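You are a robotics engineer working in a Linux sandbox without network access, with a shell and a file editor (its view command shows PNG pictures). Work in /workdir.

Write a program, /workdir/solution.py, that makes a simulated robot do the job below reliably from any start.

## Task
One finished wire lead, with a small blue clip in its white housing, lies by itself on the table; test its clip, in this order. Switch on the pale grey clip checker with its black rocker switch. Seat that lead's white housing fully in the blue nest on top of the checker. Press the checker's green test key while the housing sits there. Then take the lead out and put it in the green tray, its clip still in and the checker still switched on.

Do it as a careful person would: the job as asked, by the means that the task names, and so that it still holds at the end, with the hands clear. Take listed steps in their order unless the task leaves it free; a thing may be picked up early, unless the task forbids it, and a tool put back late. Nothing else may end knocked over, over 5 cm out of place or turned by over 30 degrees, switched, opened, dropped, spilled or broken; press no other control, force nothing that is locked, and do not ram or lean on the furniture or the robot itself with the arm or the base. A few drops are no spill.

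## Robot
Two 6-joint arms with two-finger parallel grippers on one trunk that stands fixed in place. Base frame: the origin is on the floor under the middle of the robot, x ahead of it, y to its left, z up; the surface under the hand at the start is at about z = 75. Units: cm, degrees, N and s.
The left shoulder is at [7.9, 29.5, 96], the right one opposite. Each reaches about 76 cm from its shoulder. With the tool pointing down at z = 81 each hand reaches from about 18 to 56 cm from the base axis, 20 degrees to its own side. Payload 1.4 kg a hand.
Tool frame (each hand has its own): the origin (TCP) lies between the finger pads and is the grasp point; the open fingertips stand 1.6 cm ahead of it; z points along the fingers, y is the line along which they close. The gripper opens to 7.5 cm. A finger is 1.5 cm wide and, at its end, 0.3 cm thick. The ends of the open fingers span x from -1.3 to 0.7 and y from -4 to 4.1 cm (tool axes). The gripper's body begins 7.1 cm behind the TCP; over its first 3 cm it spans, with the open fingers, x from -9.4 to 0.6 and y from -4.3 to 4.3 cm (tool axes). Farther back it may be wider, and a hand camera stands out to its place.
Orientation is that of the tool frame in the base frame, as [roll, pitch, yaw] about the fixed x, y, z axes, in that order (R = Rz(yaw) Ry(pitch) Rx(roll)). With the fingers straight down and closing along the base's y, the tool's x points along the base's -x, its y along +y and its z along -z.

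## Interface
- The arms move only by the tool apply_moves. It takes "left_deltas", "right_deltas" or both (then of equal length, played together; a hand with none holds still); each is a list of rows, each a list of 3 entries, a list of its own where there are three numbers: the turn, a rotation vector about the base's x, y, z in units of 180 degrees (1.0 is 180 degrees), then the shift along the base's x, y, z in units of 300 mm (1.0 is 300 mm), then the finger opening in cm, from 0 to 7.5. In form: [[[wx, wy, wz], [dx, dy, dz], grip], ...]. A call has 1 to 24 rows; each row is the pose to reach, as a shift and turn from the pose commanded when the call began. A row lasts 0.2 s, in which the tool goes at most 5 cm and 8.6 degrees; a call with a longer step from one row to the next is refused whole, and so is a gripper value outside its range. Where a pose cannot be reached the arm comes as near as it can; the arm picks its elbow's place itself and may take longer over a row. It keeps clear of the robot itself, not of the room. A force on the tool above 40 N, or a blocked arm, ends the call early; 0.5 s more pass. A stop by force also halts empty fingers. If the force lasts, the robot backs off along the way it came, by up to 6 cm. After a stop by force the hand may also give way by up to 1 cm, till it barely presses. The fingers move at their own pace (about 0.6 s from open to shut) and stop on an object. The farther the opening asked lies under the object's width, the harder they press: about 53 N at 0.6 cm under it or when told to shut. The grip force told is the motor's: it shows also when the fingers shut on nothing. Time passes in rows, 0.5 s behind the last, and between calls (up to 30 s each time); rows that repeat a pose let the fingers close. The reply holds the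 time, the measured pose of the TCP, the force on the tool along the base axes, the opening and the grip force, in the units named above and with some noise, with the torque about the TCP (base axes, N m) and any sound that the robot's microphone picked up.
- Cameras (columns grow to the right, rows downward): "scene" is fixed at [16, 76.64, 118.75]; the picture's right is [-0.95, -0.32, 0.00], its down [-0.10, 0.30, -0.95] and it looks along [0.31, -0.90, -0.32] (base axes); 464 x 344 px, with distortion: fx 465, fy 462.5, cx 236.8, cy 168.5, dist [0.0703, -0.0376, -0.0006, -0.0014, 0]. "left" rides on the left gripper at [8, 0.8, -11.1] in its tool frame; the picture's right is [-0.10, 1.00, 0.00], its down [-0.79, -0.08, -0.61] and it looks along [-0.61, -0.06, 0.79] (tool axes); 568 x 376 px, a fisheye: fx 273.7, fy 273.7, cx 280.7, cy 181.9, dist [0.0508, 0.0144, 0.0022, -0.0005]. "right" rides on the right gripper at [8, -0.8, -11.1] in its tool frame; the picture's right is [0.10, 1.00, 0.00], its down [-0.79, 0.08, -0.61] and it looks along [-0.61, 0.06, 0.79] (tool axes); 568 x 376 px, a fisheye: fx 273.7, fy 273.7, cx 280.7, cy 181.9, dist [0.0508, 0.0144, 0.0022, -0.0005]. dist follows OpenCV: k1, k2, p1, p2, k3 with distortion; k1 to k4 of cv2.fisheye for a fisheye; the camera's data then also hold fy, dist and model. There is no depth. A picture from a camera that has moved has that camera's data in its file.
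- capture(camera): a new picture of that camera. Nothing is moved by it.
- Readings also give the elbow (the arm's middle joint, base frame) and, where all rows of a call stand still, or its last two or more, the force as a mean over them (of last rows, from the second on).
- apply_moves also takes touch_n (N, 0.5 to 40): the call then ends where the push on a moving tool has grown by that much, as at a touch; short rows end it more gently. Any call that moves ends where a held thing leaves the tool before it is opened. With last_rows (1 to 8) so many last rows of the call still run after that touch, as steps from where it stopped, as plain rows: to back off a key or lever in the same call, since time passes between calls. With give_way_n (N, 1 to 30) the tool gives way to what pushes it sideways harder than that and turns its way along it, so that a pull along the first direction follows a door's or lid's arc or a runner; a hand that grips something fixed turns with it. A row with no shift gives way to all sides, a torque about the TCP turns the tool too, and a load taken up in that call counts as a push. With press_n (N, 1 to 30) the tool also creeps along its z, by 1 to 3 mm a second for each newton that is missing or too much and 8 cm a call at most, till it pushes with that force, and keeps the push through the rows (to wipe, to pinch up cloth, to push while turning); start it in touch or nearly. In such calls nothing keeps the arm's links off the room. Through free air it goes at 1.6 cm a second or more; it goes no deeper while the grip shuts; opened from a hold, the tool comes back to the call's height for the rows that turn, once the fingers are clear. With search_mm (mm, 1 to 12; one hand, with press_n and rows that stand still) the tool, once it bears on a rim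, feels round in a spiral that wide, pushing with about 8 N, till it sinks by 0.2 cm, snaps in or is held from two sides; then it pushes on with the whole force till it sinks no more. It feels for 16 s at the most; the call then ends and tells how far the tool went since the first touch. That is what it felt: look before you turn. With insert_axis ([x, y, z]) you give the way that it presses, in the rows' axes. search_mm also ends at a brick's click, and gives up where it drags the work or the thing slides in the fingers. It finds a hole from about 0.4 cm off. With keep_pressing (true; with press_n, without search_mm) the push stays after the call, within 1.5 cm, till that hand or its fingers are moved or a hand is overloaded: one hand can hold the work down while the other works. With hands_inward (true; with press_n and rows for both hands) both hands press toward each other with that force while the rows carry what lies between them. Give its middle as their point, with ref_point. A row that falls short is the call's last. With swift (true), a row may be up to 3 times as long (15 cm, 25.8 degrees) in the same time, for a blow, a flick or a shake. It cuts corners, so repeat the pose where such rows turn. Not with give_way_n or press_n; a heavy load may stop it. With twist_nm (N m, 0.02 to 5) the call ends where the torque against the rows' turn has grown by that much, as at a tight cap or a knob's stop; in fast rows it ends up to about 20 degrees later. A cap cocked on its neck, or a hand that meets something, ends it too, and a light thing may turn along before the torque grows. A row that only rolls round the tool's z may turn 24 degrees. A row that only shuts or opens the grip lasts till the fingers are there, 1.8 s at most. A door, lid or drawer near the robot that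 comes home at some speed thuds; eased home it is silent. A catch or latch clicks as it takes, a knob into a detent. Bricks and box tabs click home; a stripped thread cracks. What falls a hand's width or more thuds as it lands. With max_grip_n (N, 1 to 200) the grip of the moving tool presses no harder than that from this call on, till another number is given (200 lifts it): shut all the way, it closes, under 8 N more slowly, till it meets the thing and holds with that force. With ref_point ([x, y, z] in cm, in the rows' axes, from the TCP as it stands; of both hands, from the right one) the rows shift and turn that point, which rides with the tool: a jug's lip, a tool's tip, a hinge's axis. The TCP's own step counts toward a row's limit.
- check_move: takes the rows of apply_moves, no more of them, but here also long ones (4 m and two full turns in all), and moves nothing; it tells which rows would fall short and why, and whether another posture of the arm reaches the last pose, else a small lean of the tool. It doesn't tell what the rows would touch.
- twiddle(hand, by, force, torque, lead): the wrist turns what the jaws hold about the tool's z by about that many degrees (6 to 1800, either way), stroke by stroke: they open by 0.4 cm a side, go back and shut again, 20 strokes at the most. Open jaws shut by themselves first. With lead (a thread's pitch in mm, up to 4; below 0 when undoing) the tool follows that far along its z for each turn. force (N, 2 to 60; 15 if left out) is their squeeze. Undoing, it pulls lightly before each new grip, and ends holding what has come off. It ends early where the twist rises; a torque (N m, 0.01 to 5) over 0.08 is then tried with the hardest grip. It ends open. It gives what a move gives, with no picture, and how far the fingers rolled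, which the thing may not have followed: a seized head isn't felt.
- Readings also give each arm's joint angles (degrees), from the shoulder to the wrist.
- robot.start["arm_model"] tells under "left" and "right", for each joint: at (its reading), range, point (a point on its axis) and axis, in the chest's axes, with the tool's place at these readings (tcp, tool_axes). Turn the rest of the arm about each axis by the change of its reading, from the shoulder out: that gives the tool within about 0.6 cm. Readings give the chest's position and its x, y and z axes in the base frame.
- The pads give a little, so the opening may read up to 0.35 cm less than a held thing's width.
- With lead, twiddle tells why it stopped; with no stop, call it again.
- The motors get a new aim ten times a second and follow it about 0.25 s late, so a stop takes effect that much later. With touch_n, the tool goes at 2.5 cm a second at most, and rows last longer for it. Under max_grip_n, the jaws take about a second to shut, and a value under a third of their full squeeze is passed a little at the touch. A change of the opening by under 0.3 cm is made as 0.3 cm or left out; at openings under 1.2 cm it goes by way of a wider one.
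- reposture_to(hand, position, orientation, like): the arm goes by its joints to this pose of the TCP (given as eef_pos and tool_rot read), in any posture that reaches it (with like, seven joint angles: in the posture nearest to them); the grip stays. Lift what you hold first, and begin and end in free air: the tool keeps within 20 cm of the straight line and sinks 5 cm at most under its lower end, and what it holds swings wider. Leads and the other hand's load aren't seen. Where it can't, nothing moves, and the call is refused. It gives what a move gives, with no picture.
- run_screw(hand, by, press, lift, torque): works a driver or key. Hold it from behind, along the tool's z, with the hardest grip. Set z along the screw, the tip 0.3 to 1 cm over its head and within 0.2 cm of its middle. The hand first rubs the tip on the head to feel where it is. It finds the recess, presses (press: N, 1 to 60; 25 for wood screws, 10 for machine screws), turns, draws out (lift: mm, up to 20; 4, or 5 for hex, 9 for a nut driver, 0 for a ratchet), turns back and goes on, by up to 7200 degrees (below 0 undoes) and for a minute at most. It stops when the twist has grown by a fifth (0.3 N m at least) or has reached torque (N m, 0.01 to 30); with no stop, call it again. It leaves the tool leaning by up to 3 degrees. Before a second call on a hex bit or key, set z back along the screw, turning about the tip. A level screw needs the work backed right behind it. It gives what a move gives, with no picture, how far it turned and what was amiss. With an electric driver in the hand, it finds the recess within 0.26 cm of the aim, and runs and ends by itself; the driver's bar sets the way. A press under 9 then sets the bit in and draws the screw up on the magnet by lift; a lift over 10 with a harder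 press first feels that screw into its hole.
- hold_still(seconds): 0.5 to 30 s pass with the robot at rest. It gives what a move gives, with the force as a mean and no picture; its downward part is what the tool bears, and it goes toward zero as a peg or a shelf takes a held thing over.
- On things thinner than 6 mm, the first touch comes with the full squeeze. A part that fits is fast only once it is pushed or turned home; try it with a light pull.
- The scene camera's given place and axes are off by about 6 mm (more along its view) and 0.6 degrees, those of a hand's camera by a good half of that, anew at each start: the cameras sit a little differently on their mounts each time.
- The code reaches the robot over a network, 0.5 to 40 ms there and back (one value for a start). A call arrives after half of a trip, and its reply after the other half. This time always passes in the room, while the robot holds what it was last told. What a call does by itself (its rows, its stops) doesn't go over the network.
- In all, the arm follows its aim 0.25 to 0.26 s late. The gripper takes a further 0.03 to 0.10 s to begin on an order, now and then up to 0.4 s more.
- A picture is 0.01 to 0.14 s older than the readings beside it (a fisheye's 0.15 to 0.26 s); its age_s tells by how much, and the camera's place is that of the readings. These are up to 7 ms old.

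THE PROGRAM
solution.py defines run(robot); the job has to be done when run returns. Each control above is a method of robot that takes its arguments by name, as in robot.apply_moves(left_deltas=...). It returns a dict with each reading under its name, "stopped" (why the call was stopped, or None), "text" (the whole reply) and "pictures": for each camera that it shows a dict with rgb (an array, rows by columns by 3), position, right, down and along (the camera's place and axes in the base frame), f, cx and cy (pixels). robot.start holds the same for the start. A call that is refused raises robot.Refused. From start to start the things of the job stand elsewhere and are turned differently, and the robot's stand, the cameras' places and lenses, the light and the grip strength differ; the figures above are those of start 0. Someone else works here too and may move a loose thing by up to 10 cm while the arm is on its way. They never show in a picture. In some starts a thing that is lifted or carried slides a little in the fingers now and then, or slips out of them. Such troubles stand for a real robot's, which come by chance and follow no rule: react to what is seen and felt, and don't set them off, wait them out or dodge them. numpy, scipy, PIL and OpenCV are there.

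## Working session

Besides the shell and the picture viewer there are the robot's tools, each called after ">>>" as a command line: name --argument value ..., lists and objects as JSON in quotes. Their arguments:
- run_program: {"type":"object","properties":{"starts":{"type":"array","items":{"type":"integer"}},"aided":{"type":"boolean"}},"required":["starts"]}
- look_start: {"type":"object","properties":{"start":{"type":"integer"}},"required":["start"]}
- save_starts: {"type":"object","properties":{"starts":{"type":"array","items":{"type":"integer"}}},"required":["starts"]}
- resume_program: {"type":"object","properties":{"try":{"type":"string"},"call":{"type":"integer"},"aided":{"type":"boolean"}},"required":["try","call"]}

Start 0 reads:
clock: 0.0
left_eef_pos: [33.31, 21.15, 98.41]
left_tool_rot: [-179.5, 0.2, -180.0]
left_ft_force: [-0.6, 0.5, -0.2]
left_moment: [-0.01, -0.02, -0.01]
left_gripper_width: 7.5
left_finger_force: 0.0
left_joint angles: [15.4, 12.2, 0.0, 90.0, 77.5, 89.6, 15.4]
left_elbow: [13.27, 28.0, 121.8]
right_eef_pos: [26.6, -6.32, 98.47]
right_tool_rot: [179.9, 0.2, -179.9]
right_ft_force: [0.9, 0.7, 0.0]
right_moment: [0.01, -0.03, 0.03]
right_gripper_width: 7.5
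right_finger_force: 0.1
right_joint angles: [43.5, 15.7, 0.0, 85.6, 78.5, 90.1, 43.4]
right_elbow: [12.61, -23.71, 121.41]
chest position: [0.02, -0.0, 95.98]
chest axes: [[1.0, 0.0, 0.0], [0.0, 1.0, 0.0], [0.0, 0.0, 1.0]]
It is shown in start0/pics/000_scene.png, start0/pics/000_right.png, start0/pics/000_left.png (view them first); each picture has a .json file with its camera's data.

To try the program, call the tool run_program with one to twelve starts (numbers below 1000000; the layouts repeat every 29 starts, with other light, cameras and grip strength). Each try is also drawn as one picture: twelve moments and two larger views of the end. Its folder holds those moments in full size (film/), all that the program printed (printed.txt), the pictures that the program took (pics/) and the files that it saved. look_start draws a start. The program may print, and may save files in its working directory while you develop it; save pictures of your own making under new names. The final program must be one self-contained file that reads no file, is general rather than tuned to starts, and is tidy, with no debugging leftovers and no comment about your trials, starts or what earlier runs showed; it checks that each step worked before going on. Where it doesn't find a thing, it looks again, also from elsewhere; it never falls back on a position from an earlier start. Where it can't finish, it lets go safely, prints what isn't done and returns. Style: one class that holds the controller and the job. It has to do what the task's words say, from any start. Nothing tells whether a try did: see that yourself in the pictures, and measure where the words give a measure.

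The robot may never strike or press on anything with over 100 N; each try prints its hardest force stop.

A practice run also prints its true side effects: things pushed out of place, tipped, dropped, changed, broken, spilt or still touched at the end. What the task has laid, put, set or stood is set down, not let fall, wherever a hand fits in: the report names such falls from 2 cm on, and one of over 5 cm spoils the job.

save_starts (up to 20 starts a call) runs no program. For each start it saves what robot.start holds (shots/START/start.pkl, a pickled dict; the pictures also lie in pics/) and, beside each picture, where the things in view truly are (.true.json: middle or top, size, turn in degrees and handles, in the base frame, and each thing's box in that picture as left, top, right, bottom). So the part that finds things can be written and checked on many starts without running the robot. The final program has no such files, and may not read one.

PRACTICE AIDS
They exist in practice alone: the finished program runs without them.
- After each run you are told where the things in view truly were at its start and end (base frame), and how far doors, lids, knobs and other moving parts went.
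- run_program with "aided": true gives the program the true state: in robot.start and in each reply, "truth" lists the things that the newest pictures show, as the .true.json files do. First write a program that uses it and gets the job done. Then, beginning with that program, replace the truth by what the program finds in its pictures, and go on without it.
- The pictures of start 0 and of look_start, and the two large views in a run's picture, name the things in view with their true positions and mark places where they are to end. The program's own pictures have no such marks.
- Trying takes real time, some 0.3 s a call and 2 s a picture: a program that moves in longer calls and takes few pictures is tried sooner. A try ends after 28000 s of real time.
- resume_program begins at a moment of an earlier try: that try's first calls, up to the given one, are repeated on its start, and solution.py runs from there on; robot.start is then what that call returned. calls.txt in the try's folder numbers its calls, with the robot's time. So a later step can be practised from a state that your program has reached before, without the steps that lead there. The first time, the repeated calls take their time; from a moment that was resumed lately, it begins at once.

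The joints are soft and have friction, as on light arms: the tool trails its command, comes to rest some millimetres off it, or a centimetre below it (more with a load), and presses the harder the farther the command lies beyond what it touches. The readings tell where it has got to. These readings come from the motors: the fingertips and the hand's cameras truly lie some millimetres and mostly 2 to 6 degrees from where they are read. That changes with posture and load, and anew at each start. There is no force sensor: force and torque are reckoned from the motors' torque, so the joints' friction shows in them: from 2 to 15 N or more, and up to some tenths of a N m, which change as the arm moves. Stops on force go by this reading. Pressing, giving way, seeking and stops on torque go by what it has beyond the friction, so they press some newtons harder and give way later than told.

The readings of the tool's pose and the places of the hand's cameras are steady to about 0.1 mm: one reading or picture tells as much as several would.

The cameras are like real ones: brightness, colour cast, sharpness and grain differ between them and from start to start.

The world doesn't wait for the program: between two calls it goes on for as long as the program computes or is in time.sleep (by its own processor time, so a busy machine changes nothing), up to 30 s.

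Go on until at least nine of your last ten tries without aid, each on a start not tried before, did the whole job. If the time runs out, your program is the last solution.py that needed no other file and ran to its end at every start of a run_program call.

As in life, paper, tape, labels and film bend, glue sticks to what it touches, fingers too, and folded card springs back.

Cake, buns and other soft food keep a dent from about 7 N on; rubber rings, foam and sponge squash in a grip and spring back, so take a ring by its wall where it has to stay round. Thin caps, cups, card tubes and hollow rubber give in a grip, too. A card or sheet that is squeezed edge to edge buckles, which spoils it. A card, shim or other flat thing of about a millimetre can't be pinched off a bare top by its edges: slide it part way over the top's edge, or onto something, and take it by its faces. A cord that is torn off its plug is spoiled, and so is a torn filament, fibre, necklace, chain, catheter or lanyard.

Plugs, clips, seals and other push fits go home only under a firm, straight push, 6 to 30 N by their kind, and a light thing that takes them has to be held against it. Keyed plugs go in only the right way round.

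```bash
cd /workdir; ls -laR . | head -50; cat start0/pics/*.json; nproc; free -g; python3 -c "import cv2, scipy, numpy; print(cv2.__version__, scipy.__version__, numpy.__version__)"; pip list 2>/dev/null
```

```text
.:
total 16
drwxr-xr-x  4 agent agent 4096 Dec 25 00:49 .
drwxr-xr-x 22 root  root  4096 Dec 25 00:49 ..
drwxr-xr-x  2 agent agent 4096 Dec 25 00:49 pics
drwxr-xr-x  3 agent agent 4096 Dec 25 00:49 start0

./pics:
total 8
drwxr-xr-x 2 agent agent 4096 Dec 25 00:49 .
drwxr-xr-x 4 agent agent 4096 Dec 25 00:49 ..

./start0:
total 12
drwxr-xr-x 3 agent agent 4096 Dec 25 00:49 .
drwxr-xr-x 4 agent agent 4096 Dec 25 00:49 ..
drwxr-xr-x 2 agent agent 4096 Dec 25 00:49 pics

./start0/pics:
total 808
drwxr-xr-x 2 agent agent   4096 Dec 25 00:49 .
drwxr-xr-x 3 agent agent   4096 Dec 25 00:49 ..
-rw-r--r-- 1 agent agent    273 Jan  1  1970 000_left.json
-rw-r--r-- 1 agent agent 269146 Jan  1  1970 000_left.png
-rw-r--r-- 1 agent agent    270 Jan  1  1970 000_right.json
-rw-r--r-- 1 agent agent 287011 Jan  1  1970 000_right.png
-rw-r--r-- 1 agent agent    275 Jan  1  1970 000_scene.json
-rw-r--r-- 1 agent agent 244830 Jan  1  1970 000_scene.png
{"position": [25.29, 22.0, 109.47], "right": [0.0974, 0.9952, -0.0075], "down": [0.7842, -0.0722, 0.6163], "along": [0.6127, -0.0659, -0.7875], "f": 273.7, "cx": 280.7, "cy": 181.9, "fy": 273.7, "dist": [0.0508, 0.0144, 0.0022, -0.0005], "model": "fisheye", "age_s": 0.205}{"position": [18.48, -7.02, 109.56], "right": [-0.0992, 0.9951, 0.0018], "down": [0.784, 0.0771, 0.616], "along": [0.6128, 0.0626, -0.7877], "f": 273.7, "cx": 280.7, "cy": 181.9, "fy": 273.7, "dist": [0.0508, 0.0144, 0.0022, -0.0005], "model": "fisheye", "age_s": 0.208}{"position": [16.0, 76.64, 118.75], "right": [-0.9458, -0.3249, 0.0], "down": [-0.1048, 0.305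, -0.9466], "along": [0.3075, -0.8952, -0.3225], "f": 465.0, "cx": 236.8, "cy": 168.5, "fy": 462.5, "dist": [0.0703, -0.0376, -0.0006, -0.0014, 0], "model": "radial", "age_s": 0.035}2
               total        used        free      shared  buff/cache   available
Mem:               3           0           3           0           0           3
Swap:              0           0           0
4.12.0 1.16.1 2.3.5
```

View /workdir/start0/pics/000_scene.png

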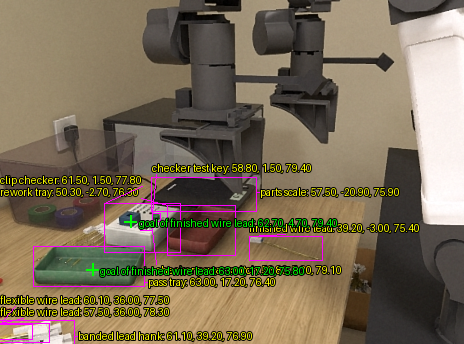

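View /workdir/start0/pics/000_right.png

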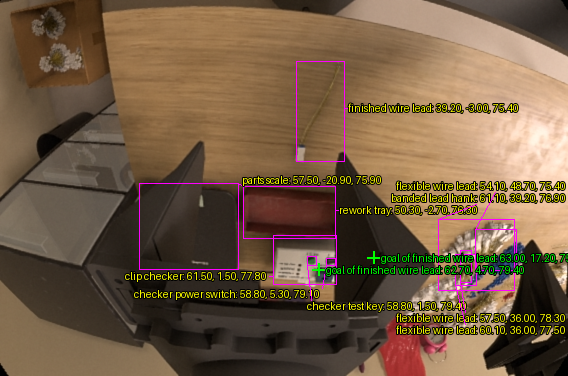

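View /workdir/start0/pics/000_left.png

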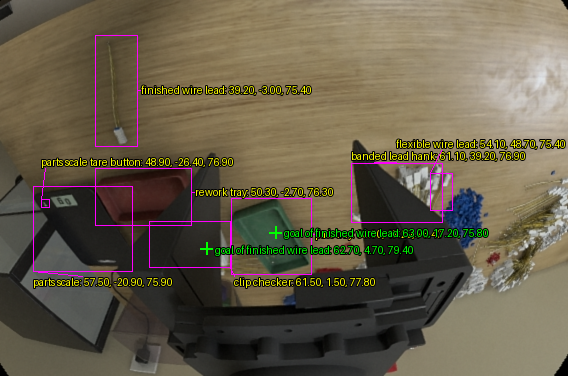

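>>> save_starts --starts '[0,1,2,3,4,5,6,7,8,9,10,11,12,13,14,15,16,17,18,19]'

```text
shots/0: start.pkl, pics/000_scene.true.json, pics/000_right.true.json, pics/000_left.true.json
shots/1: start.pkl, pics/000_scene.true.json, pics/000_right.true.json, pics/000_left.true.json
shots/2: start.pkl, pics/000_scene.true.json, pics/000_right.true.json, pics/000_left.true.json
shots/3: start.pkl, pics/000_scene.true.json, pics/000_right.true.json, pics/000_left.true.json
shots/4: start.pkl, pics/000_scene.true.json, pics/000_right.true.json, pics/000_left.true.json
shots/5: start.pkl, pics/000_scene.true.json, pics/000_right.true.json, pics/000_left.true.json
shots/6: start.pkl, pics/000_scene.true.json, pics/000_right.true.json, pics/000_left.true.json
shots/7: start.pkl, pics/000_scene.true.json, pics/000_right.true.json, pics/000_left.true.json
shots/8: start.pkl, pics/000_scene.true.json, pics/000_right.true.json, pics/000_left.true.json
shots/9: start.pkl, pics/000_scene.true.json, pics/000_right.true.json, pics/000_left.true.json
shots/10: start.pkl, pics/000_scene.true.json, pics/000_right.true.json, pics/000_left.true.json
shots/11: start.pkl, pics/000_scene.true.json, pics/000_right.true.json, pics/000_left.true.json
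shots/12: start.pkl, pics/000_scene.true.json, pics/000_right.true.json, pics/000_left.true.json
shots/13: start.pkl, pics/000_scene.true.json, pics/000_right.true.json, pics/000_left.true.json
shots/14: start.pkl, pics/000_scene.true.json, pics/000_right.true.json, pics/000_left.true.json
shots/15: start.pkl, pics/000_scene.true.json, pics/000_right.true.json, pics/000_left.true.json
shots/16: start.pkl, pics/000_scene.true.json, pics/000_right.true.json, pics/000_left.true.json
shots/17: start.pkl, pics/000_scene.true.json, pics/000_right.true.json, pics/000_left.true.json
shots/18: start.pkl, pics/000_scene.true.json, pics/000_right.true.json, pics/000_left.true.json
shots/19: start.pkl, pics/000_scene.true.json, pics/000_right.true.json, pics/000_left.true.json
```

>>> save_starts --starts '[20,21,22,23,24,25,26,27,28]'

```text
shots/20: start.pkl, pics/000_scene.true.json, pics/000_right.true.json, pics/000_left.true.json
shots/21: start.pkl, pics/000_scene.true.json, pics/000_right.true.json, pics/000_left.true.json
shots/22: start.pkl, pics/000_scene.true.json, pics/000_right.true.json, pics/000_left.true.json
shots/23: start.pkl, pics/000_scene.true.json, pics/000_right.true.json, pics/000_left.true.json
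shots/24: start.pkl, pics/000_scene.true.json, pics/000_right.true.json, pics/000_left.true.json
shots/25: start.pkl, pics/000_scene.true.json, pics/000_right.true.json, pics/000_left.true.json
shots/26: start.pkl, pics/000_scene.true.json, pics/000_right.true.json, pics/000_left.true.json
shots/27: start.pkl, pics/000_scene.true.json, pics/000_right.true.json, pics/000_left.true.json
shots/28: start.pkl, pics/000_scene.true.json, pics/000_right.true.json, pics/000_left.true.json
```

```bash
cd /workdir; ls -R shots/0; cat shots/0/pics/000_right.true.json; echo; cat shots/0/pics/000_scene.true.json; python3 -c "
import pickle
d=pickle.load(open('shots/0/start.pkl','rb'))
for k,v in d.items():
    if k=='pictures':
        for c,p in v.items(): print(c,{a:(b.shape if hasattr(b,'shape') else b) for a,b in p.items()})
    else: print(k,repr(v))
"
```

```text
shots/0:
pics
start.pkl

shots/0/pics:
000_left.json
000_left.png
000_left.true.json
000_right.json
000_right.png
000_right.true.json
000_scene.json
000_scene.png
000_scene.true.json
{"time_s": 0.0, "things": [{"name": "checker power switch", "centre": [58.8, 5.3, 79.1], "moves": "turns", "axis": [1.0, 0.0, 0.0], "pivot": [58.8, 5.3, 79.0], "now": -12.0, "shut_open": [-12.0, 12.0], "box": [326, 258, 335, 265]}, {"name": "finished wire lead", "centre": [39.2, -3.0, 75.4], "size": [1.1, 0.8, 2.4], "yaw": -90.0, "tilt": 90, "foot_top_z": [75.0, 75.8], "box": [296, 61, 344, 161]}, {"name": "checker nest", "top": [62.7, 4.7, 79.4], "size": [1.2, 0.9], "yaw": -90.0}, {"name": "checker test key", "centre": [58.8, 1.5, 79.4], "moves": "slides", "axis": [0.0, 0.0, -1.0], "now": -0.0, "shut_open": [0.0, 0.3], "box": [307, 256, 316, 265]}, {"name": "pass tray", "centre": [63.0, 17.2, 76.4], "size": [16.6, 8.5, 2.6], "yaw": 17.0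, "tilt": 1, "foot_top_z": [75.0, 77.8]}, {"name": "rework tray", "centre": [50.3, -2.7, 76.3], "size": [16.6, 8.5, 2.6], "yaw": -90.0, "tilt": 0, "foot_top_z": [75.0, 77.6], "box": [243, 186, 335, 238]}, {"name": "flexible wire lead", "centre": [57.5, 36.0, 78.3], "size": [1.1, 0.8, 2.4], "yaw": 122.0, "tilt": 93, "foot_top_z": [77.7, 78.8], "box": [460, 250, 471, 282]}, {"name": "parts scale tare button", "centre": [48.9, -26.4, 76.9], "handles": [[48.9, -26.4, 77.1]], "moves": "slides", "axis": [0.0, 0.0, -1.0], "now": -0.0, "shut_open": [0.0, 0.2]}, {"name": "flexible wire lead", "centre": [60.1, 36.0, 77.5], "size": [1.1, 0.8, 2.4], "yaw": 135.0, "tilt": 89, "foot_top_z": [77.0, 78.1], "box": [455, 254, 476, 285]}, {"name": "banded lead hank", "centre": [61.1, 39.2, 76.9], "size": [15.6, 21.9, 3.8], "yaw": -90.0, "tilt": 0, "foot_top_z": [75.0, 78.8], "box": [438, 219, 514, 290]}, {"name": "parts scale", "centre": [57.5, -20.9, 75.9], "size": [17.0, 22.0, 1.8], "yaw": -90.0, "tilt": 0, "foot_top_z": [75.0, 76.8], "box": [139, 183, 238, 269]}, {"name": "clip checker", "centre": [61.5, 1.5, 77.8], "size": [13.0, 10.0, 5.7], "yaw": -90.0, "tilt": 0, "foot_top_z": [75.0, 80.7], "box": [273, 235, 336, 284]}, {"name": "flexible wire lead", "centre": [54.1, 48.7, 75.4], "size": [1.1, 0.8, 2.4], "yaw": 80.0, "tilt": 90, "foot_top_z": [75.0, 75.8], "box": [475, 229, 516, 270]}]}
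{"time_s": 0.0, "things": [{"name": "checker power switch", "centre": [58.8, 5.3, 79.1], "moves": "turns", "axis": [1.0, 0.0, 0.0], "pivot": [58.8, 5.3, 79.0], "now": -12.0, "shut_open": [-12.0, 12.0], "box": [140, 221, 152, 230]}, {"name": "finished wire lead", "centre": [39.2, -3.0, 75.4], "size": [1.1, 0.8, 2.4], "yaw": -90.0, "tilt": 90, "foot_top_z": [75.0, 75.8], "box": [249, 236, 322, 260]}, {"name": "checker nest", "top": [62.7, 4.7, 79.4], "size": [1.2, 0.9], "yaw": -90.0}, {"name": "checker test key", "centre": [58.8, 1.5, 79.4], "moves": "slides", "axis": [0.0, 0.0, -1.0], "now": -0.0, "shut_open": [0.0, 0.3], "box": [152, 213, 160, 221]}, {"name": "pass tray", "centre": [63.0, 17.2, 76.4], "size": [16.6, 8.5, 2.6], "yaw": 17.0, "tilt": 1, "foot_top_z": [75.0, 77.8], "box": [33, 246, 144, 286]}, {"name": "rework tray", "centre": [50.3, -2.7, 76.3], "size": [16.6, 8.5, 2.6], "yaw": -90.0, "tilt": 0, "foot_top_z": [75.0, 77.6], "box": [167, 205, 235, 255]}, {"name": "flexible wire lead", "centre": [57.5, 36.0, 78.3], "size": [1.1, 0.8, 2.4], "yaw": 122.0, "tilt": 93, "foot_top_z": [77.7, 78.8], "box": [-3, 323, 49, 342]}, {"name": "parts scale tare button", "centre": [48.9, -26.4, 76.9], "handles": [[48.9, -26.4, 77.1]], "moves": "slides", "axis": [0.0, 0.0, -1.0], "now": -0.0, "shut_open": [0.0, 0.2]}, {"name": "flexible wire lead", "centre": [60.1, 36.0, 77.5], "size": [1.1, 0.8, 2.4], "yaw": 135.0, "tilt": 89, "foot_top_z": [77.0, 78.1], "box": [-2, 324, 32, 339]}, {"name": "banded lead hank", "centre": [61.1, 39.2, 76.9], "size": [15.6, 21.9, 3.8], "yaw": -90.0, "tilt": 0, "foot_top_z": [75.0, 78.8], "box": [-4, 320, 74, 347]}, {"name": "parts scale", "centre": [57.5, -20.9, 75.9], "size": [17.0, 22.0, 1.8], "yaw": -90.0, "tilt": 0, "foot_top_z": [75.0, 76.8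], "box": [151, 177, 256, 211]}, {"name": "clip checker", "centre": [61.5, 1.5, 77.8], "size": [13.0, 10.0, 5.7], "yaw": -90.0, "tilt": 0, "foot_top_z": [75.0, 80.7], "box": [104, 203, 180, 252]}, {"name": "flexible wire lead", "centre": [54.1, 48.7, 75.4], "size": [1.1, 0.8, 2.4], "yaw": 80.0, "tilt": 90, "foot_top_z": [75.0, 75.8]}]}stopped None
text 'clock: 0.0\nleft_eef_pos: [33.31, 21.15, 98.41]\nleft_tool_rot: [-179.5, 0.2, -180.0]\nleft_ft_force: [-0.6, 0.5, -0.2]\nleft_moment: [-0.01, -0.02, -0.01]\nleft_gripper_width: 7.5\nleft_finger_force: 0.0\nleft_joint angles: [15.4, 12.2, 0.0, 90.0, 77.5, 89.6, 15.4]\nleft_elbow: [13.27, 28.0, 121.8]\nright_eef_pos: [26.6, -6.32, 98.47]\nright_tool_rot: [179.9, 0.2, -179.9]\nright_ft_force: [0.9, 0.7, 0.0]\nright_moment: [0.01, -0.03, 0.03]\nright_gripper_width: 7.5\nright_finger_force: 0.1\nright_joint angles: [43.5, 15.7, 0.0, 85.6, 78.5, 90.1, 43.4]\nright_elbow: [12.61, -23.71, 121.41]\nchest position: [0.02, -0.0, 95.98]\nchest axes: [[1.0, 0.0, 0.0], [0.0, 1.0, 0.0], [0.0, 0.0, 1.0]]'
clock 0.0
left_eef_pos [33.31, 21.15, 98.41]
left_tool_rot [-179.5, 0.2, -180.0]
left_ft_force [-0.6, 0.5, -0.2]
left_moment [-0.01, -0.02, -0.01]
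left_gripper_width 7.5
left_finger_force 0.0
left_joint angles [15.4, 12.2, 0.0, 90.0, 77.5, 89.6, 15.4]
left_elbow [13.27, 28.0, 121.8]
right_eef_pos [26.6, -6.32, 98.47]
right_tool_rot [179.9, 0.2, -179.9]
right_ft_force [0.9, 0.7, 0.0]
right_moment [0.01, -0.03, 0.03]
right_gripper_width 7.5
right_finger_force 0.1
right_joint angles [43.5, 15.7, 0.0, 85.6, 78.5, 90.1, 43.4]
right_elbow [12.61, -23.71, 121.41]
chest position [0.02, -0.0, 95.98]
chest axes [[1.0, 0.0, 0.0], [0.0, 1.0, 0.0], [0.0, 0.0, 1.0]]
scene {'position': (3,), 'right': (3,), 'down': (3,), 'along': (3,), 'f': 465.0, 'cx': 236.8, 'cy': 168.5, 'fy': 462.5, 'dist': (5,), 'model': 'radial', 'age_s': 0.035, 'rgb': (344, 464, 3)}
right {'position': (3,), 'right': (3,), 'down': (3,), 'along': (3,), 'f': 273.7, 'cx': 280.7, 'cy': 181.9, 'fy': 273.7, 'dist': (4,), 'model': 'fisheye', 'age_s': 0.208, 'rgb': (376, 568, 3)}
left {'position': (3,), 'right': (3,), 'down': (3,), 'along': (3,), 'f': 273.7, 'cx': 280.7, 'cy': 181.9, 'fy': 273.7, 'dist': (4,), 'model': 'fisheye', 'age_s': 0.205, 'rgb': (376, 568, 3)}
arm_model {'left': {'at': [15.37, 12.22, 0.0, 90.01, 77.46, 89.59, 15.41], 'range': [[-148.0, 173.0], [-88.0, 118.0], [0.0, 0.0], [2.0, 175.0], [-88.0, 88.0], [2.0, 178.0], [-118.0, 118.0]], 'point': [[6.0, 30.0, -4.09], [7.93, 29.47, 0.0], [7.93, 29.47, 0.0], [13.32, 27.99, 25.8], [37.63, 21.3, 26.47], [41.48, 20.25, 19.09], [37.68, 21.27, 15.54]], 'axis': [[0.0, 0.0, -1.0], [0.265, 0.9642, 0.0], [0.0, 0.0, 0.0], [0.265, 0.9642, 0.0], [0.265, 0.9642, 0.0], [0.9642, -0.265, 0.0054], [-0.0033, 0.0083, 1.0]], 'slides': [False, False, False, False, False, False, False], 'tcp': [33.32, 21.15, 2.43], 'tool_axes': [[-1.0, -0.0007, -0.0033], [-0.0007, 1.0, -0.0083], [0.0033, -0.0083, -1.0]]}, 'right': {'at': [43.52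, 15.7, 0.0, 85.57, 78.53, 90.07, 43.38], 'range': [[-148.0, 173.0], [-88.0, 118.0], [0.0, 0.0], [2.0, 175.0], [-88.0, 88.0], [2.0, 178.0], [-118.0, 118.0]], 'point': [[6.0, -30.0, -4.09], [7.45, -28.62, 0.0], [7.45, -28.62, 0.0], [12.63, -23.7, 25.42], [30.9, -6.35, 26.51], [33.79, -3.61, 19.13], [30.94, -6.33, 15.59]], 'axis': [[0.0, 0.0, 1.0], [-0.6886, 0.7252, 0.0], [0.0, 0.0, 0.0], [-0.6886, 0.7252, 0.0], [-0.6886, 0.7252, 0.0], [-0.7252, -0.6886, -0.0037], [0.0035, 0.0017, -1.0]], 'slides': [False, False, False, False, False, False, False], 'tcp': [26.58, -6.32, 2.47], 'tool_axes': [[-1.0, -0.0025, -0.0035], [-0.0025, 1.0, 0.0017], [0.0035, 0.0017, -1.0]]}}
```

```bash
cd /workdir; cat > tab.py <<'E'
import json,glob,pickle
for s in range(29):
    th={}
    for c in ['scene','right','left']:
        for t in json.load(open(f'shots/{s}/pics/000_{c}.true.json'))['things']:
            th.setdefault(t['name'],t)
    d=pickle.load(open(f'shots/{s}/start.pkl','rb'))
    def f(n):
        t=th.get(n)
        if not t: return f'{n}: -'
        return f"{n.split()[-1]}:{t.get('centre',t.get('top'))} {t.get('yaw','')}"
    print(s,'|'.join(f(n) for n in ['finished wire lead','clip checker','checker nest','checker test key','checker power switch','pass tray','rework tray']))
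    print('    L',d['left_eef_pos'],'R',d['right_eef_pos'],d['chest position'],th['checker power switch']['axis'] if 'checker power switch' in th else None, th['checker power switch']['now'], th['clip checker']['size'], th['pass tray']['size'], th['finished wire lead']['size'], th['finished wire lead']['tilt'], d['pictures']['scene']['position'], [n for n in th if n not in ['finished wire lead','clip checker','checker nest','checker test key','checker power switch','pass tray','rework tray','flexible wire lead','parts scale','parts scale tare button','banded lead hank']])
E
python3 tab.py
python3 - <<'E'
import pickle,cv2,numpy as np
for grp in range(0,29,6):
    rows=[]
    for s in range(grp,min(grp+6,29)):
        d=pickle.load(open(f'/workdir/shots/{s}/start.pkl','rb'))['pictures']
        sc=np.zeros((376,464,3),np.uint8); sc[:344]=d['scene']['rgb']
        r=np.hstack([sc,d['right']['rgb'],d['left']['rgb']]).copy()
        cv2.putText(r,str(s),(5,370),0,1,(255,255,0),2)
        rows.append(r)
    cv2.imwrite(f'/workdir/pics/m{grp}.png',np.vstack(rows)[...,::-1])
E
```

```text
0 lead:[39.2, -3.0, 75.4] -90.0|checker:[61.5, 1.5, 77.8] -90.0|nest:[62.7, 4.7, 79.4] -90.0|key:[58.8, 1.5, 79.4] |switch:[58.8, 5.3, 79.1] |tray:[63.0, 17.2, 76.4] 17.0|tray:[50.3, -2.7, 76.3] -90.0
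    L [33.31, 21.15, 98.41] R [26.6, -6.32, 98.47] [0.02, -0.0, 95.98] [1.0, 0.0, 0.0] -12.0 [13.0, 10.0, 5.7] [16.6, 8.5, 2.6] [1.1, 0.8, 2.4] 90 [ 16.    76.64 118.75] []
1 lead:[34.2, -13.0, 75.4] -90.0|checker:[56.5, -8.5, 77.8] -90.0|nest:[57.7, -5.3, 79.4] -90.0|key:[53.8, -8.5, 79.4] |switch:[53.8, -4.7, 79.1] |tray:[56.1, 10.9, 76.3] 156.0|tray:[45.3, -12.7, 76.3] -90.0
    L [31.22, 11.4, 98.49] R [30.61, -14.05, 98.77] [-0.0, -0.0, 96.03] [1.0, 0.0, 0.0] -12.0 [13.0, 10.0, 5.7] [16.6, 8.5, 2.6] [1.1, 0.8, 2.4] 90 [ 13.38  72.49 113.3 ] []
2 lead:[39.2, -8.0, 75.4] -90.0|checker:[61.5, -3.5, 77.8] -90.0|nest:[62.7, -0.3, 79.4] -90.0|key:[58.8, -3.5, 79.4] |switch:[58.8, 0.3, 79.1] |tray:[47.1, 14.4, 76.3] 27.0|tray:[50.3, -7.7, 76.3] -90.0
    L [29.57, 15.64, 98.41] R [29.54, -15.57, 101.09] [0.0, -0.0, 96.01] [1.0, 0.0, 0.0] -12.0 [13.0, 10.0, 5.7] [16.6, 8.5, 2.6] [1.1, 0.8, 2.4] 90 [ 75.36 -56.2  121.96] []
3 lead:[44.2, -13.0, 75.4] -90.0|clip checker: -|nest:[67.7, -5.3, 79.4] -90.0|key:[63.8, -8.5, 79.4] |switch:[63.8, -4.7, 79.1] |tray:[67.6, 10.5, 76.4] -66.0|tray:[55.3, -12.7, 76.3] -90.0Traceback (most recent call last):
  File "/workdir/tab.py", line 13, in <module>
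    print('    L',d['left_eef_pos'],'R',d['right_eef_pos'],d['chest position'],th['checker power switch']['axis'] if 'checker power switch' in th else None, th['checker power switch']['now'], th['clip checker']['size'], th['pass tray']['size'], th['finished wire lead']['size'], th['finished wire lead']['tilt'], d['pictures']['scene']['position'], [n for n in th if n not in ['finished wire lead','clip checker','checker nest','checker test key','checker power switch','pass tray','rework tray','flexible wire lead','parts scale','parts scale tare button','banded lead hank']])
                                                                                                                                                                                                ~~^^^^^^^^^^^^^^^^
KeyError: 'clip checker'
```

View /workdir/pics/m0.png

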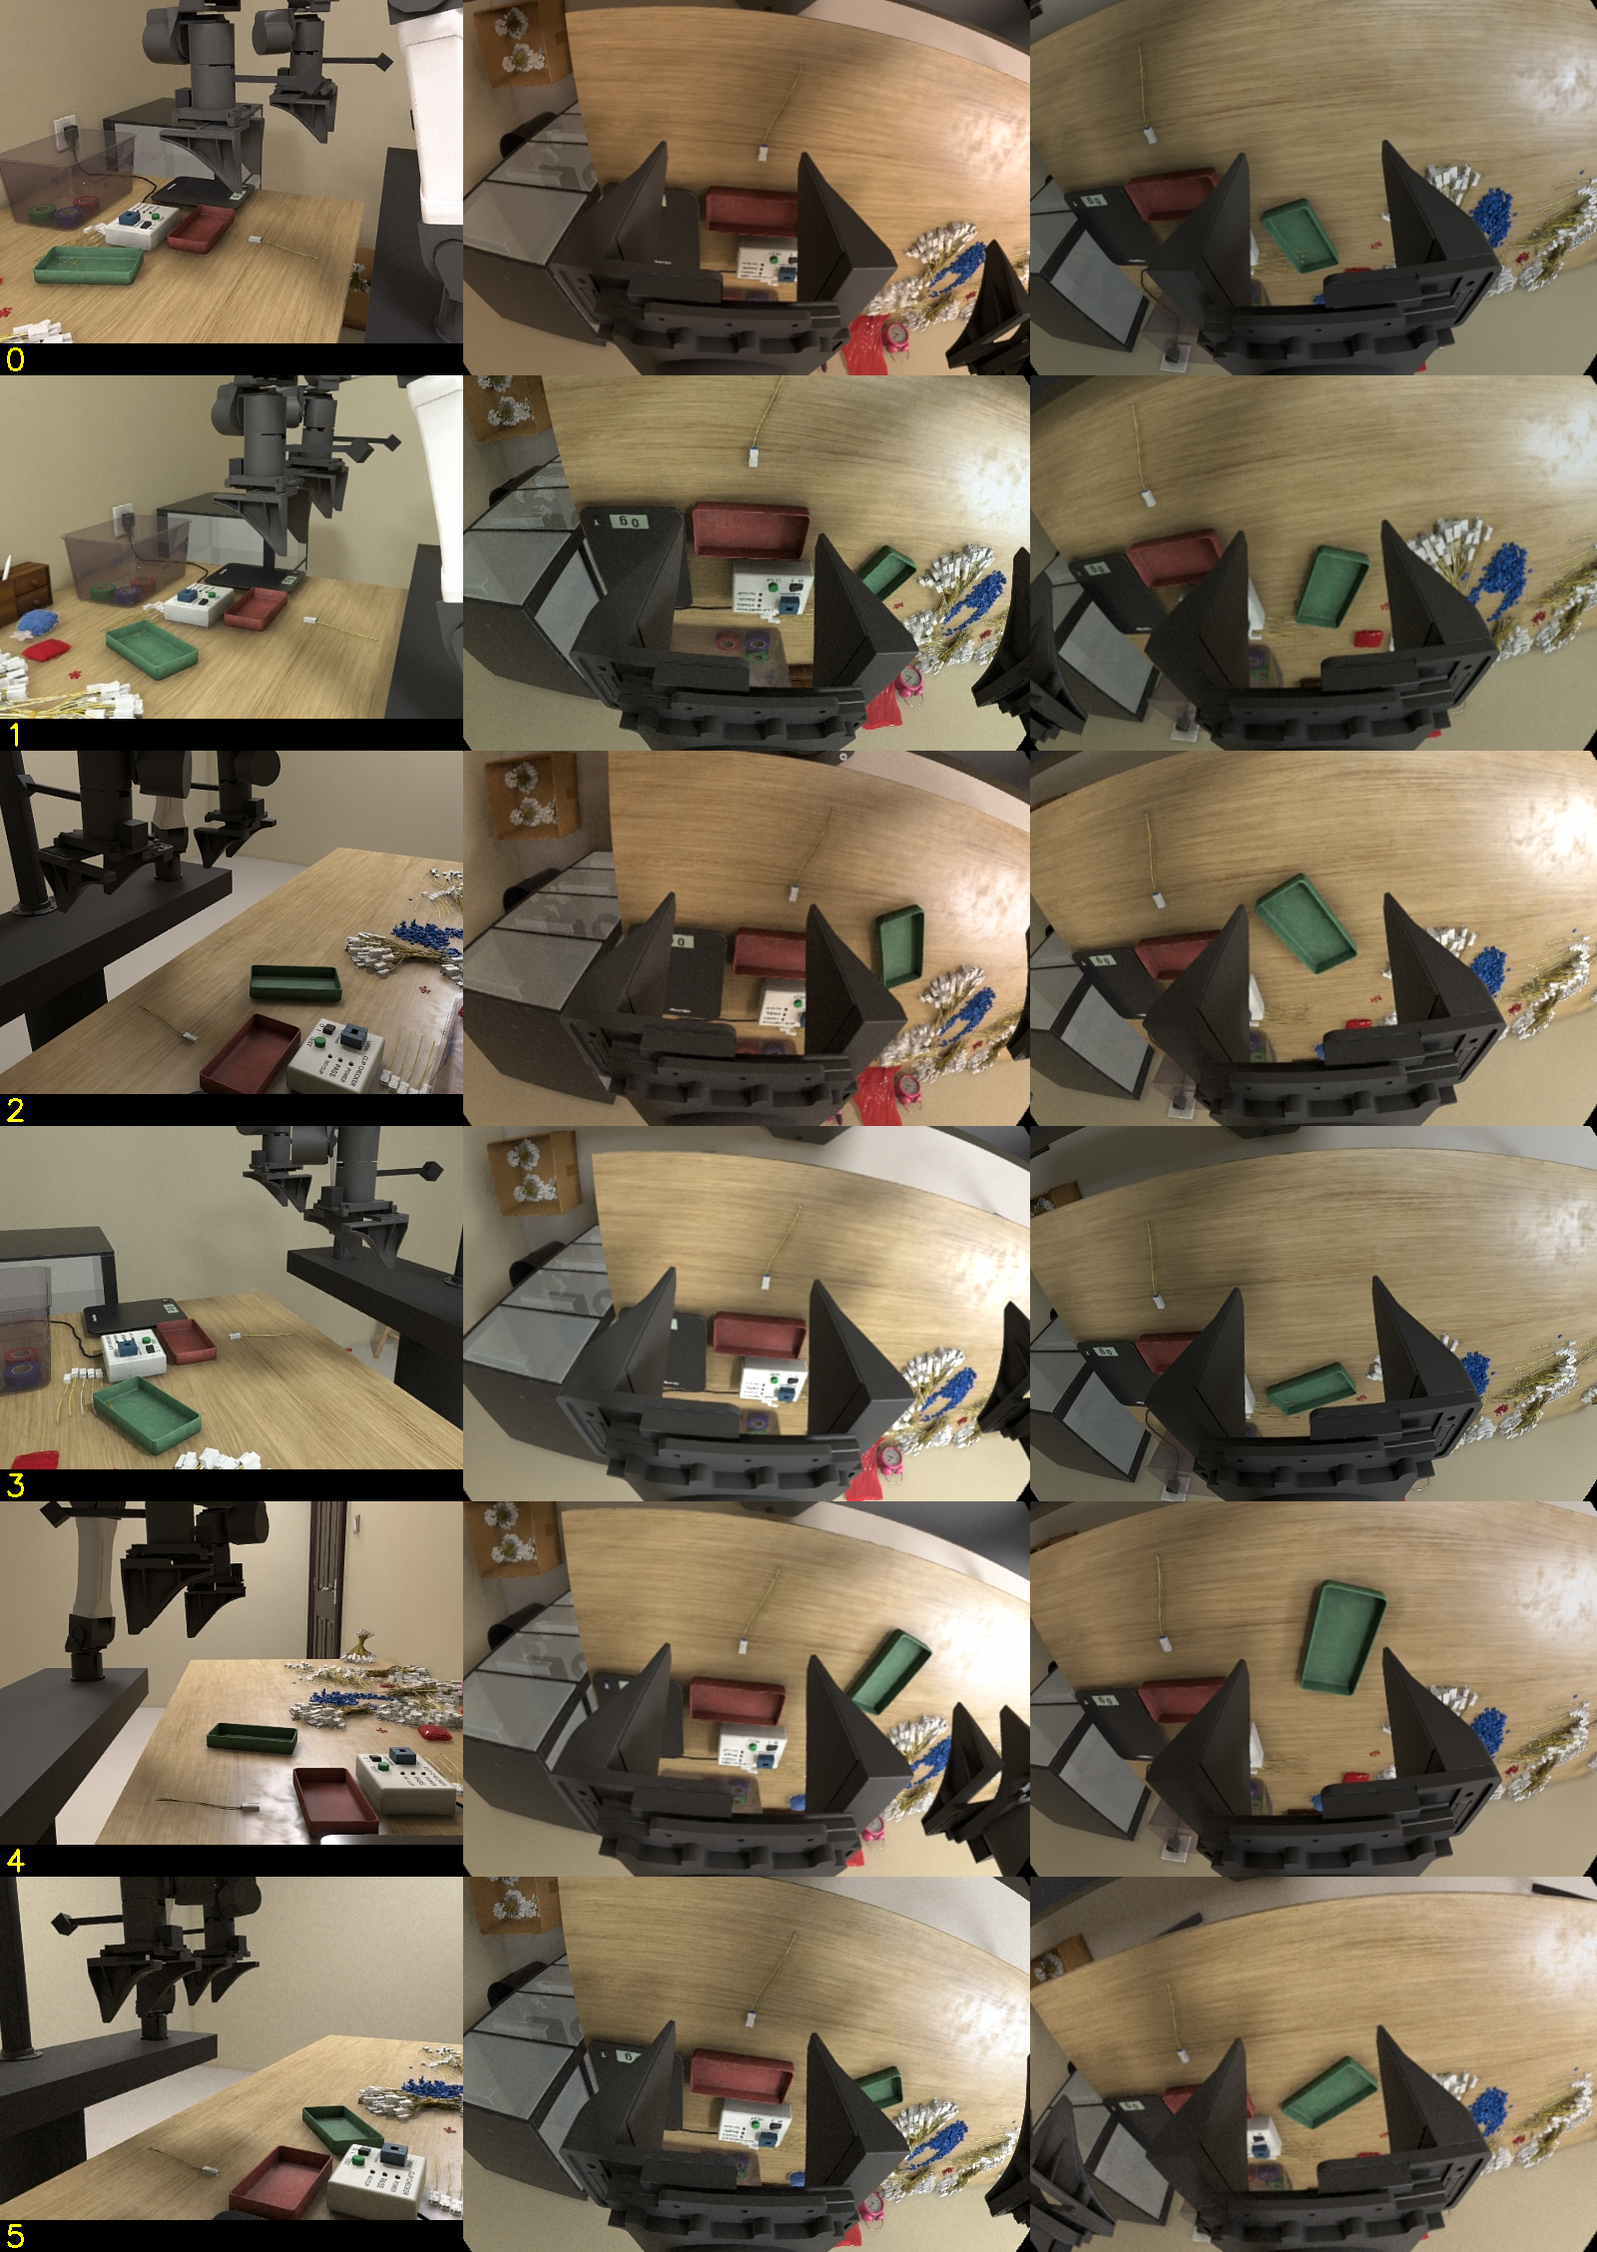

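```bash
cd /workdir; cat > tab.py <<'E'
import json,glob,pickle
for s in range(29):
    th={}
    for c in ['scene','right','left']:
        for t in json.load(open(f'shots/{s}/pics/000_{c}.true.json'))['things']:
            th.setdefault(t['name'],t)
    d=pickle.load(open(f'shots/{s}/start.pkl','rb'))
    def f(n):
        t=th.get(n)
        if not t: return f'{n}: -'
        return f"{n.split()[-1]}:{t.get('centre',t.get('top'))} {t.get('yaw','')}"
    print(s,'|'.join(f(n) for n in ['finished wire lead','checker nest','checker test key','checker power switch','pass tray']),'L',d['left_eef_pos'],'R',d['right_eef_pos'],th['checker power switch']['now'],th['finished wire lead']['tilt'], d['pictures']['scene']['position'].round(0))
E
python3 tab.py
```

```text
0 lead:[39.2, -3.0, 75.4] -90.0|nest:[62.7, 4.7, 79.4] -90.0|key:[58.8, 1.5, 79.4] |switch:[58.8, 5.3, 79.1] |tray:[63.0, 17.2, 76.4] 17.0 L [33.31, 21.15, 98.41] R [26.6, -6.32, 98.47] -12.0 90 [ 16.  77. 119.]
1 lead:[34.2, -13.0, 75.4] -90.0|nest:[57.7, -5.3, 79.4] -90.0|key:[53.8, -8.5, 79.4] |switch:[53.8, -4.7, 79.1] |tray:[56.1, 10.9, 76.3] 156.0 L [31.22, 11.4, 98.49] R [30.61, -14.05, 98.77] -12.0 90 [ 13.  72. 113.]
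2 lead:[39.2, -8.0, 75.4] -90.0|nest:[62.7, -0.3, 79.4] -90.0|key:[58.8, -3.5, 79.4] |switch:[58.8, 0.3, 79.1] |tray:[47.1, 14.4, 76.3] 27.0 L [29.57, 15.64, 98.41] R [29.54, -15.57, 101.09] -12.0 90 [ 75. -56. 122.]
3 lead:[44.2, -13.0, 75.4] -90.0|nest:[67.7, -5.3, 79.4] -90.0|key:[63.8, -8.5, 79.4] |switch:[63.8, -4.7, 79.1] |tray:[67.6, 10.5, 76.4] -66.0 L [30.82, 12.58, 98.47] R [29.11, -16.57, 103.05] -12.0 90 [ 76.  69. 114.]
4 lead:[39.2, -8.0, 75.4] -90.0|nest:[62.7, -0.3, 79.4] -90.0|key:[58.8, -3.5, 79.4] |switch:[58.8, 0.3, 79.1] |tray:[40.7, 18.4, 76.3] -15.0 L [29.54, 15.32, 98.44] R [25.26, -10.09, 101.9] -12.0 90 [ 37. -67. 106.]
5 lead:[44.2, -8.0, 75.4] -90.0|nest:[67.7, -0.3, 79.4] -90.0|key:[63.8, -3.5, 79.4] |switch:[63.8, 0.3, 79.1] |tray:[56.6, 15.0, 76.3] 127.0 L [29.07, 16.31, 98.36] R [31.68, -10.63, 98.42] -12.0 90 [ 76. -60. 106.]
6 lead:[39.2, -8.0, 75.4] -90.0|nest:[62.7, -0.3, 79.4] -90.0|key:[58.8, -3.5, 79.4] |switch:[58.8, 0.3, 79.1] |tray:[38.1, 11.1, 76.3] 103.0 L [31.06, 11.69, 98.49] R [25.25, -10.58, 101.17] -12.0 90 [ 73. -61. 110.]
7 lead:[39.2, -8.0, 75.4] -90.0|nest:[62.7, -0.3, 79.4] -90.0|key:[58.8, -3.5, 79.4] |switch:[58.8, 0.3, 79.1] |tray:[37.7, 15.7, 76.3] -110.0 L [30.56, 13.0, 98.46] R [25.37, -9.82, 102.15] -12.0 90 [ 85. -51. 107.]
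8 lead:[39.2, -3.0, 75.4] -90.0|nest:[62.7, 4.7, 79.4] -90.0|key:[58.8, 1.5, 79.4] |switch:[58.8, 5.3, 79.1] |tray:[49.8, 17.6, 76.3] -168.0 L [29.45, 15.61, 98.33] R [26.33, -7.43, 98.45] -12.0 90 [ 53.  78. 117.]
9 lead:[39.2, -8.0, 75.4] -90.0|nest:[62.7, -0.3, 79.4] -90.0|key:[58.8, -3.5, 79.4] |switch:[58.8, 0.3, 79.1] |tray:[52.6, 9.2, 76.3] 176.0 L [30.33, 13.93, 98.44] R [30.84, -13.71, 98.81] -12.0 90 [ 84.  53. 121.]
10 lead:[44.2, -8.0, 75.4] -90.0|nest:[67.7, -0.3, 79.4] -90.0|key:[63.8, -3.5, 79.4] |switch:[63.8, 0.3, 79.1] |tray:[48.0, 17.0, 76.3] 32.0 L [24.63, 12.02, 103.35] R [25.99, -8.15, 98.46] -12.0 90 [ 71.  78. 107.]
11 lead:[44.2, -8.0, 75.4] -90.0|nest:[67.7, -0.3, 79.4] -90.0|key:[63.8, -3.5, 79.4] |switch:[63.8, 0.3, 79.1] |tray:[50.2, 14.5, 76.3] -89.0 L [29.97, 14.41, 98.47] R [29.75, -14.89, 98.45] -12.0 90 [ 46. -69. 111.]
12 lead:[39.2, -8.0, 75.4] -90.0|nest:[62.7, -0.3, 79.4] -90.0|key:[58.8, -3.5, 79.4] |switch:[58.8, 0.3, 79.1] |tray:[48.4, 12.8, 76.3] 1.0 L [30.77, 12.59, 98.47] R [31.47, -10.89, 98.43] -12.0 90 [  1.  66. 109.]
13 lead:[39.2, -13.0, 75.4] -90.0|nest:[62.7, -5.3, 79.4] -90.0|key:[58.8, -8.5, 79.4] |switch:[58.8, -4.7, 79.1] |tray:[45.8, 6.0, 76.3] 165.0 L [26.73, 5.86, 98.48] R [32.84, -21.89, 98.47] -12.0 90 [ 88.  48. 114.]
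14 lead:[39.2, -8.0, 75.4] -90.0|nest:[62.7, -0.3, 79.4] -90.0|key:[58.8, -3.5, 79.4] |switch:[58.8, 0.3, 79.1] |tray:[38.7, 16.3, 76.3] 16.0 L [30.67, 12.84, 98.47] R [25.26, -10.02, 101.21] -12.0 90 [ 50. -63. 121.]
15 lead:[34.2, -8.0, 75.4] -90.0|nest:[57.7, -0.3, 79.4] -90.0|key:[53.8, -3.5, 79.4] |switch:[53.8, 0.3, 79.1] |tray:[55.3, 12.0, 76.4] -22.0 L [29.24, 16.05, 100.94] R [29.71, -14.93, 98.43] -12.0 90 [ -1.  67. 109.]
16 lead:[39.2, -8.0, 75.4] -90.0|nest:[62.7, -0.3, 79.4] -90.0|key:[58.8, -3.5, 79.4] |switch:[58.8, 0.3, 79.1] |tray:[41.9, 13.8, 76.3] 139.0 L [30.03, 14.27, 98.48] R [30.34, -13.6, 98.49] -12.0 90 [ 73. -58. 119.]
17 lead:[34.2, -8.0, 75.4] -90.0|nest:[57.7, -0.3, 79.4] -90.0|key:[53.8, -3.5, 79.4] |switch:[53.8, 0.3, 79.1] |tray:[49.7, 15.4, 76.3] -127.0 L [25.81, 8.57, 101.05] R [31.37, -11.66, 98.45] -12.0 90 [ 25. -67. 109.]
18 lead:[44.2, -3.0, 75.4] -90.0|nest:[67.7, 4.7, 79.4] -90.0|key:[63.8, 1.5, 79.4] |switch:[63.8, 5.3, 79.1] |tray:[56.6, 20.7, 76.3] -179.0 L [33.68, 20.49, 98.45] R [31.74, -10.47, 98.43] -12.0 90 [  3.  68. 109.]
19 lead:[34.2, -8.0, 75.4] -90.0|nest:[57.7, -0.3, 79.4] -90.0|key:[53.8, -3.5, 79.4] |switch:[53.8, 0.3, 79.1] |tray:[56.0, 15.0, 76.3] -100.0 L [29.66, 15.08, 101.57] R [31.37, -10.6, 98.38] -12.0 90 [-10. 105. 115.]
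20 lead:[39.2, -8.0, 75.4] -90.0|nest:[62.7, -0.3, 79.4] -90.0|key:[58.8, -3.5, 79.4] |switch:[58.8, 0.3, 79.1] |tray:[42.2, 21.0, 76.3] -103.0 L [24.74, 11.47, 103.3] R [30.63, -13.34, 98.43] -12.0 90 [ 81.  69. 108.]
21 lead:[39.2, -13.0, 75.4] -90.0|nest:[62.7, -5.3, 79.4] -90.0|key:[58.8, -8.5, 79.4] |switch:[58.8, -4.7, 79.1] |tray:[63.5, 7.2, 76.4] -167.0 L [25.97, 8.57, 101.83] R [30.38, -13.49, 98.45] -12.0 90 [ 87.  61. 114.]
22 lead:[39.2, -3.0, 75.4] -90.0|nest:[62.7, 4.7, 79.4] -90.0|key:[58.8, 1.5, 79.4] |switch:[58.8, 5.3, 79.1] |tray:[58.6, 16.9, 76.3] -24.0 L [24.97, 10.89, 102.96] R [25.69, -9.44, 102.31] -12.0 90 [ 16. 112. 118.]
23 lead:[34.2, -8.0, 75.4] -90.0|nest:[57.7, -0.3, 79.4] -90.0|key:[53.8, -3.5, 79.4] |switch:[53.8, 0.3, 79.1] |tray:[40.9, 13.4, 76.3] 151.0 L [30.58, 13.64, 101.4] R [29.54, -15.26, 98.39] -12.0 90 [ 11.  70. 117.]
24 lead:[44.2, -8.0, 75.4] -90.0|nest:[67.7, -0.3, 79.4] -90.0|key:[63.8, -3.5, 79.4] |switch:[63.8, 0.3, 79.1] |tray:[59.3, 13.6, 76.3] -155.0 L [24.66, 11.84, 103.14] R [29.98, -14.33, 98.38] -12.0 90 [ 77.  69. 109.]
25 lead:[34.2, -3.0, 75.4] -90.0|nest:[57.7, 4.7, 79.4] -90.0|key:[53.8, 1.5, 79.4] |switch:[53.8, 5.3, 79.1] |tray:[48.1, 19.9, 76.3] 40.0 L [29.7, 15.15, 98.48] R [26.19, -7.74, 102.0] -12.0 90 [ -1.  72. 119.]
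26 lead:[44.2, -3.0, 75.4] -90.0|nest:[67.7, 4.7, 79.4] -90.0|key:[63.8, 1.5, 79.4] |switch:[63.8, 5.3, 79.1] |tray:[55.9, 19.9, 76.3] 132.0 L [33.4, 20.99, 98.46] R [26.28, -7.62, 100.59] -12.0 90 [ -3. 106. 121.]
27 lead:[44.2, -8.0, 75.4] -90.0|nest:[67.7, -0.3, 79.4] -90.0|key:[63.8, -3.5, 79.4] |switch:[63.8, 0.3, 79.1] |tray:[53.8, 16.5, 76.3] 39.0 L [30.0, 14.54, 98.47] R [30.22, -14.04, 98.44] -12.0 90 [ 67. -59. 124.]
28 lead:[39.2, -8.0, 75.4] -90.0|nest:[62.7, -0.3, 79.4] -90.0|key:[58.8, -3.5, 79.4] |switch:[58.8, 0.3, 79.1] |tray:[53.7, 9.0, 76.3] -2.0 L [25.72, 8.8, 101.39] R [30.85, -12.95, 98.45] -12.0 90 [ 73.  59. 124.]
```

```bash
cd /workdir; cat > kin.py <<'E'
import numpy as np, pickle
from scipy.spatial.transform import Rotation as Rot
from scipy.optimize import least_squares
class Arm:
    def __init__(s,m,chest):
        s.at=np.array(m['at']); s.rng=np.array(m['range']); s.pt=np.array(m['point'])+chest; s.ax=np.array(m['axis'])
        s.tcp=np.array(m['tcp'])+chest; s.R=np.array(m['tool_axes']).T
        u,_,v=np.linalg.svd(s.R); s.R=u@v
        s.idx=[0,1,3,4,5,6]
    def fk(s,q):
        p=s.tcp.copy(); R=s.R.copy()
        for i in s.idx[::-1]:
            r=Rot.from_rotvec(s.ax[i]/np.linalg.norm(s.ax[i])*np.radians(q[i]-s.at[i])).as_matrix()
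            p=s.pt[i]+r@(p-s.pt[i]); R=r@R
        return p,R
    def ik(s,p,R,q0=None,wide=False):
        lo,hi=s.rng[s.idx,0].copy(),s.rng[s.idx,1].copy()
        if wide: lo[5],hi[5]=-360,360
        def res(x):
            q=np.zeros(7); q[s.idx]=x
            a,B=s.fk(q)
            return np.r_[a-p,10*Rot.from_matrix(B@R.T).as_rotvec()]
        best=None
        for j7 in ([0,100,-100] if q0 is None else [q0[6]]):
            x0=(s.at if q0 is None else np.array(q0,float)).copy(); x0[6]=j7
            r=least_squares(res,np.clip(x0[s.idx],lo+1e-3,hi-1e-3),bounds=(lo,hi))
            if best is None or r.cost<best.cost: best=r
            if best.cost<1e-6: break
        q=np.zeros(7); q[s.idx]=best.x
        return q,np.sqrt(2*best.cost)
def arms(start=0):
    d=pickle.load(open(f'/workdir/shots/{start}/start.pkl','rb'))
    c=np.array(d['chest position'])
    return {h:Arm(d['arm_model'][h],c) for h in ('left','right')}
def tool(tilt,yaw=0,roll=0):
    R0=np.diag([-1.,1,-1])
    return Rot.from_euler('z',yaw,degrees=True).as_matrix()@Rot.from_euler('y',-tilt,degrees=True).as_matrix()@R0@Rot.from_euler('z',roll,degrees=True).as_matrix()
E
python3 - <<'E'
import sys; sys.path.insert(0,'/workdir')
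from kin import *
np.set_printoptions(precision=0,suppress=True,linewidth=200)
A=arms()
for nest in [(57.7,-0.3),(62.7,-5.3),(62.7,-0.3),(62.7,4.7),(67.7,-5.3),(67.7,-0.3),(67.7,4.7)]:
    for h in A:
        out=[]
        for phi in (30,40,45,50,55,60,65,70):
            R=tool(phi); tip=np.array([*nest,81.3]); p=tip-R[:,2]*1.0
            q,e=A[h].ik(p,R,q0=A[h].at)
            out.append(f'{phi}:'+(f'j4={q[3]:.0f}' if e<0.01 else f'X{e:.1f}'))
        print(nest,h,*out, q)
E
```

```text
(57.7, -0.3) left 30:j4=27 40:j4=59 45:j4=68 50:j4=76 55:j4=82 60:j4=88 65:j4=92 70:j4=96 [ 40.  52.   0.  96. -33. 127.  16.]
(57.7, -0.3) right 30:j4=32 40:j4=61 45:j4=70 50:j4=78 55:j4=84 60:j4=89 65:j4=94 70:j4=97 [ 39.  51.   0.  97. -34. 126.  16.]
(62.7, -5.3) left 30:X2.5 40:X1.2 45:X0.5 50:j4=29 55:j4=46 60:j4=56 65:j4=63 70:j4=68 [ 40.  65.   0.  68. -18. 127.  16.]
(62.7, -5.3) right 30:X0.4 40:j4=52 45:j4=63 50:j4=72 55:j4=79 60:j4=85 65:j4=90 70:j4=94 [ 31.  54.   0.  94. -34. 119.  11.]
(62.7, -0.3) left 30:X1.5 40:X0.0 45:j4=44 50:j4=56 55:j4=65 60:j4=72 65:j4=78 70:j4=82 [ 36.  59.   0.  82. -26. 124.  14.]
(62.7, -0.3) right 30:X1.3 40:j4=26 45:j4=47 50:j4=58 55:j4=67 60:j4=74 65:j4=79 70:j4=83 [ 36.  58.   0.  83. -27. 123.  14.]
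(62.7, 4.7) left 30:X0.5 40:j4=50 45:j4=61 50:j4=70 55:j4=78 60:j4=84 65:j4=89 70:j4=92 [ 31.  54.   0.  92. -33. 119.  12.]
(62.7, 4.7) right 30:X2.4 40:X1.0 45:X0.3 50:j4=34 55:j4=49 60:j4=58 65:j4=65 70:j4=70 [ 40.  64.   0.  70. -19. 127.  16.]
(67.7, -5.3) left 30:X4.3 40:X2.9 45:X2.2 50:X1.5 55:X0.9 60:X0.2 65:j4=34 70:j4=45 [ 37.  77.   0.  45.  -7. 125.  15.]
(67.7, -5.3) right 30:X2.1 40:X0.6 45:j4=27 50:j4=47 55:j4=58 60:j4=66 65:j4=72 70:j4=77 [ 28.  61.   0.  77. -26. 116.  10.]
(67.7, -0.3) left 30:X3.2 40:X1.7 45:X1.0 50:X0.3 55:j4=36 60:j4=49 65:j4=57 70:j4=63 [ 33.  68.   0.  63. -18. 121.  13.]
(67.7, -0.3) right 30:X3.0 40:X1.6 45:X0.9 50:X0.1 55:j4=39 60:j4=51 65:j4=59 70:j4=65 [ 33.  67.   0.  65. -19. 120.  12.]
(67.7, 4.7) left 30:X2.2 40:X0.7 45:j4=19 50:j4=44 55:j4=56 60:j4=65 65:j4=71 70:j4=76 [ 28.  62.   0.  76. -25. 117.  11.]
(67.7, 4.7) right 30:X4.1 40:X2.7 45:X2.0 50:X1.3 55:X0.7 60:X0.1 65:j4=38 70:j4=47 [ 37.  75.   0.  47.  -8. 124.  14.]
```

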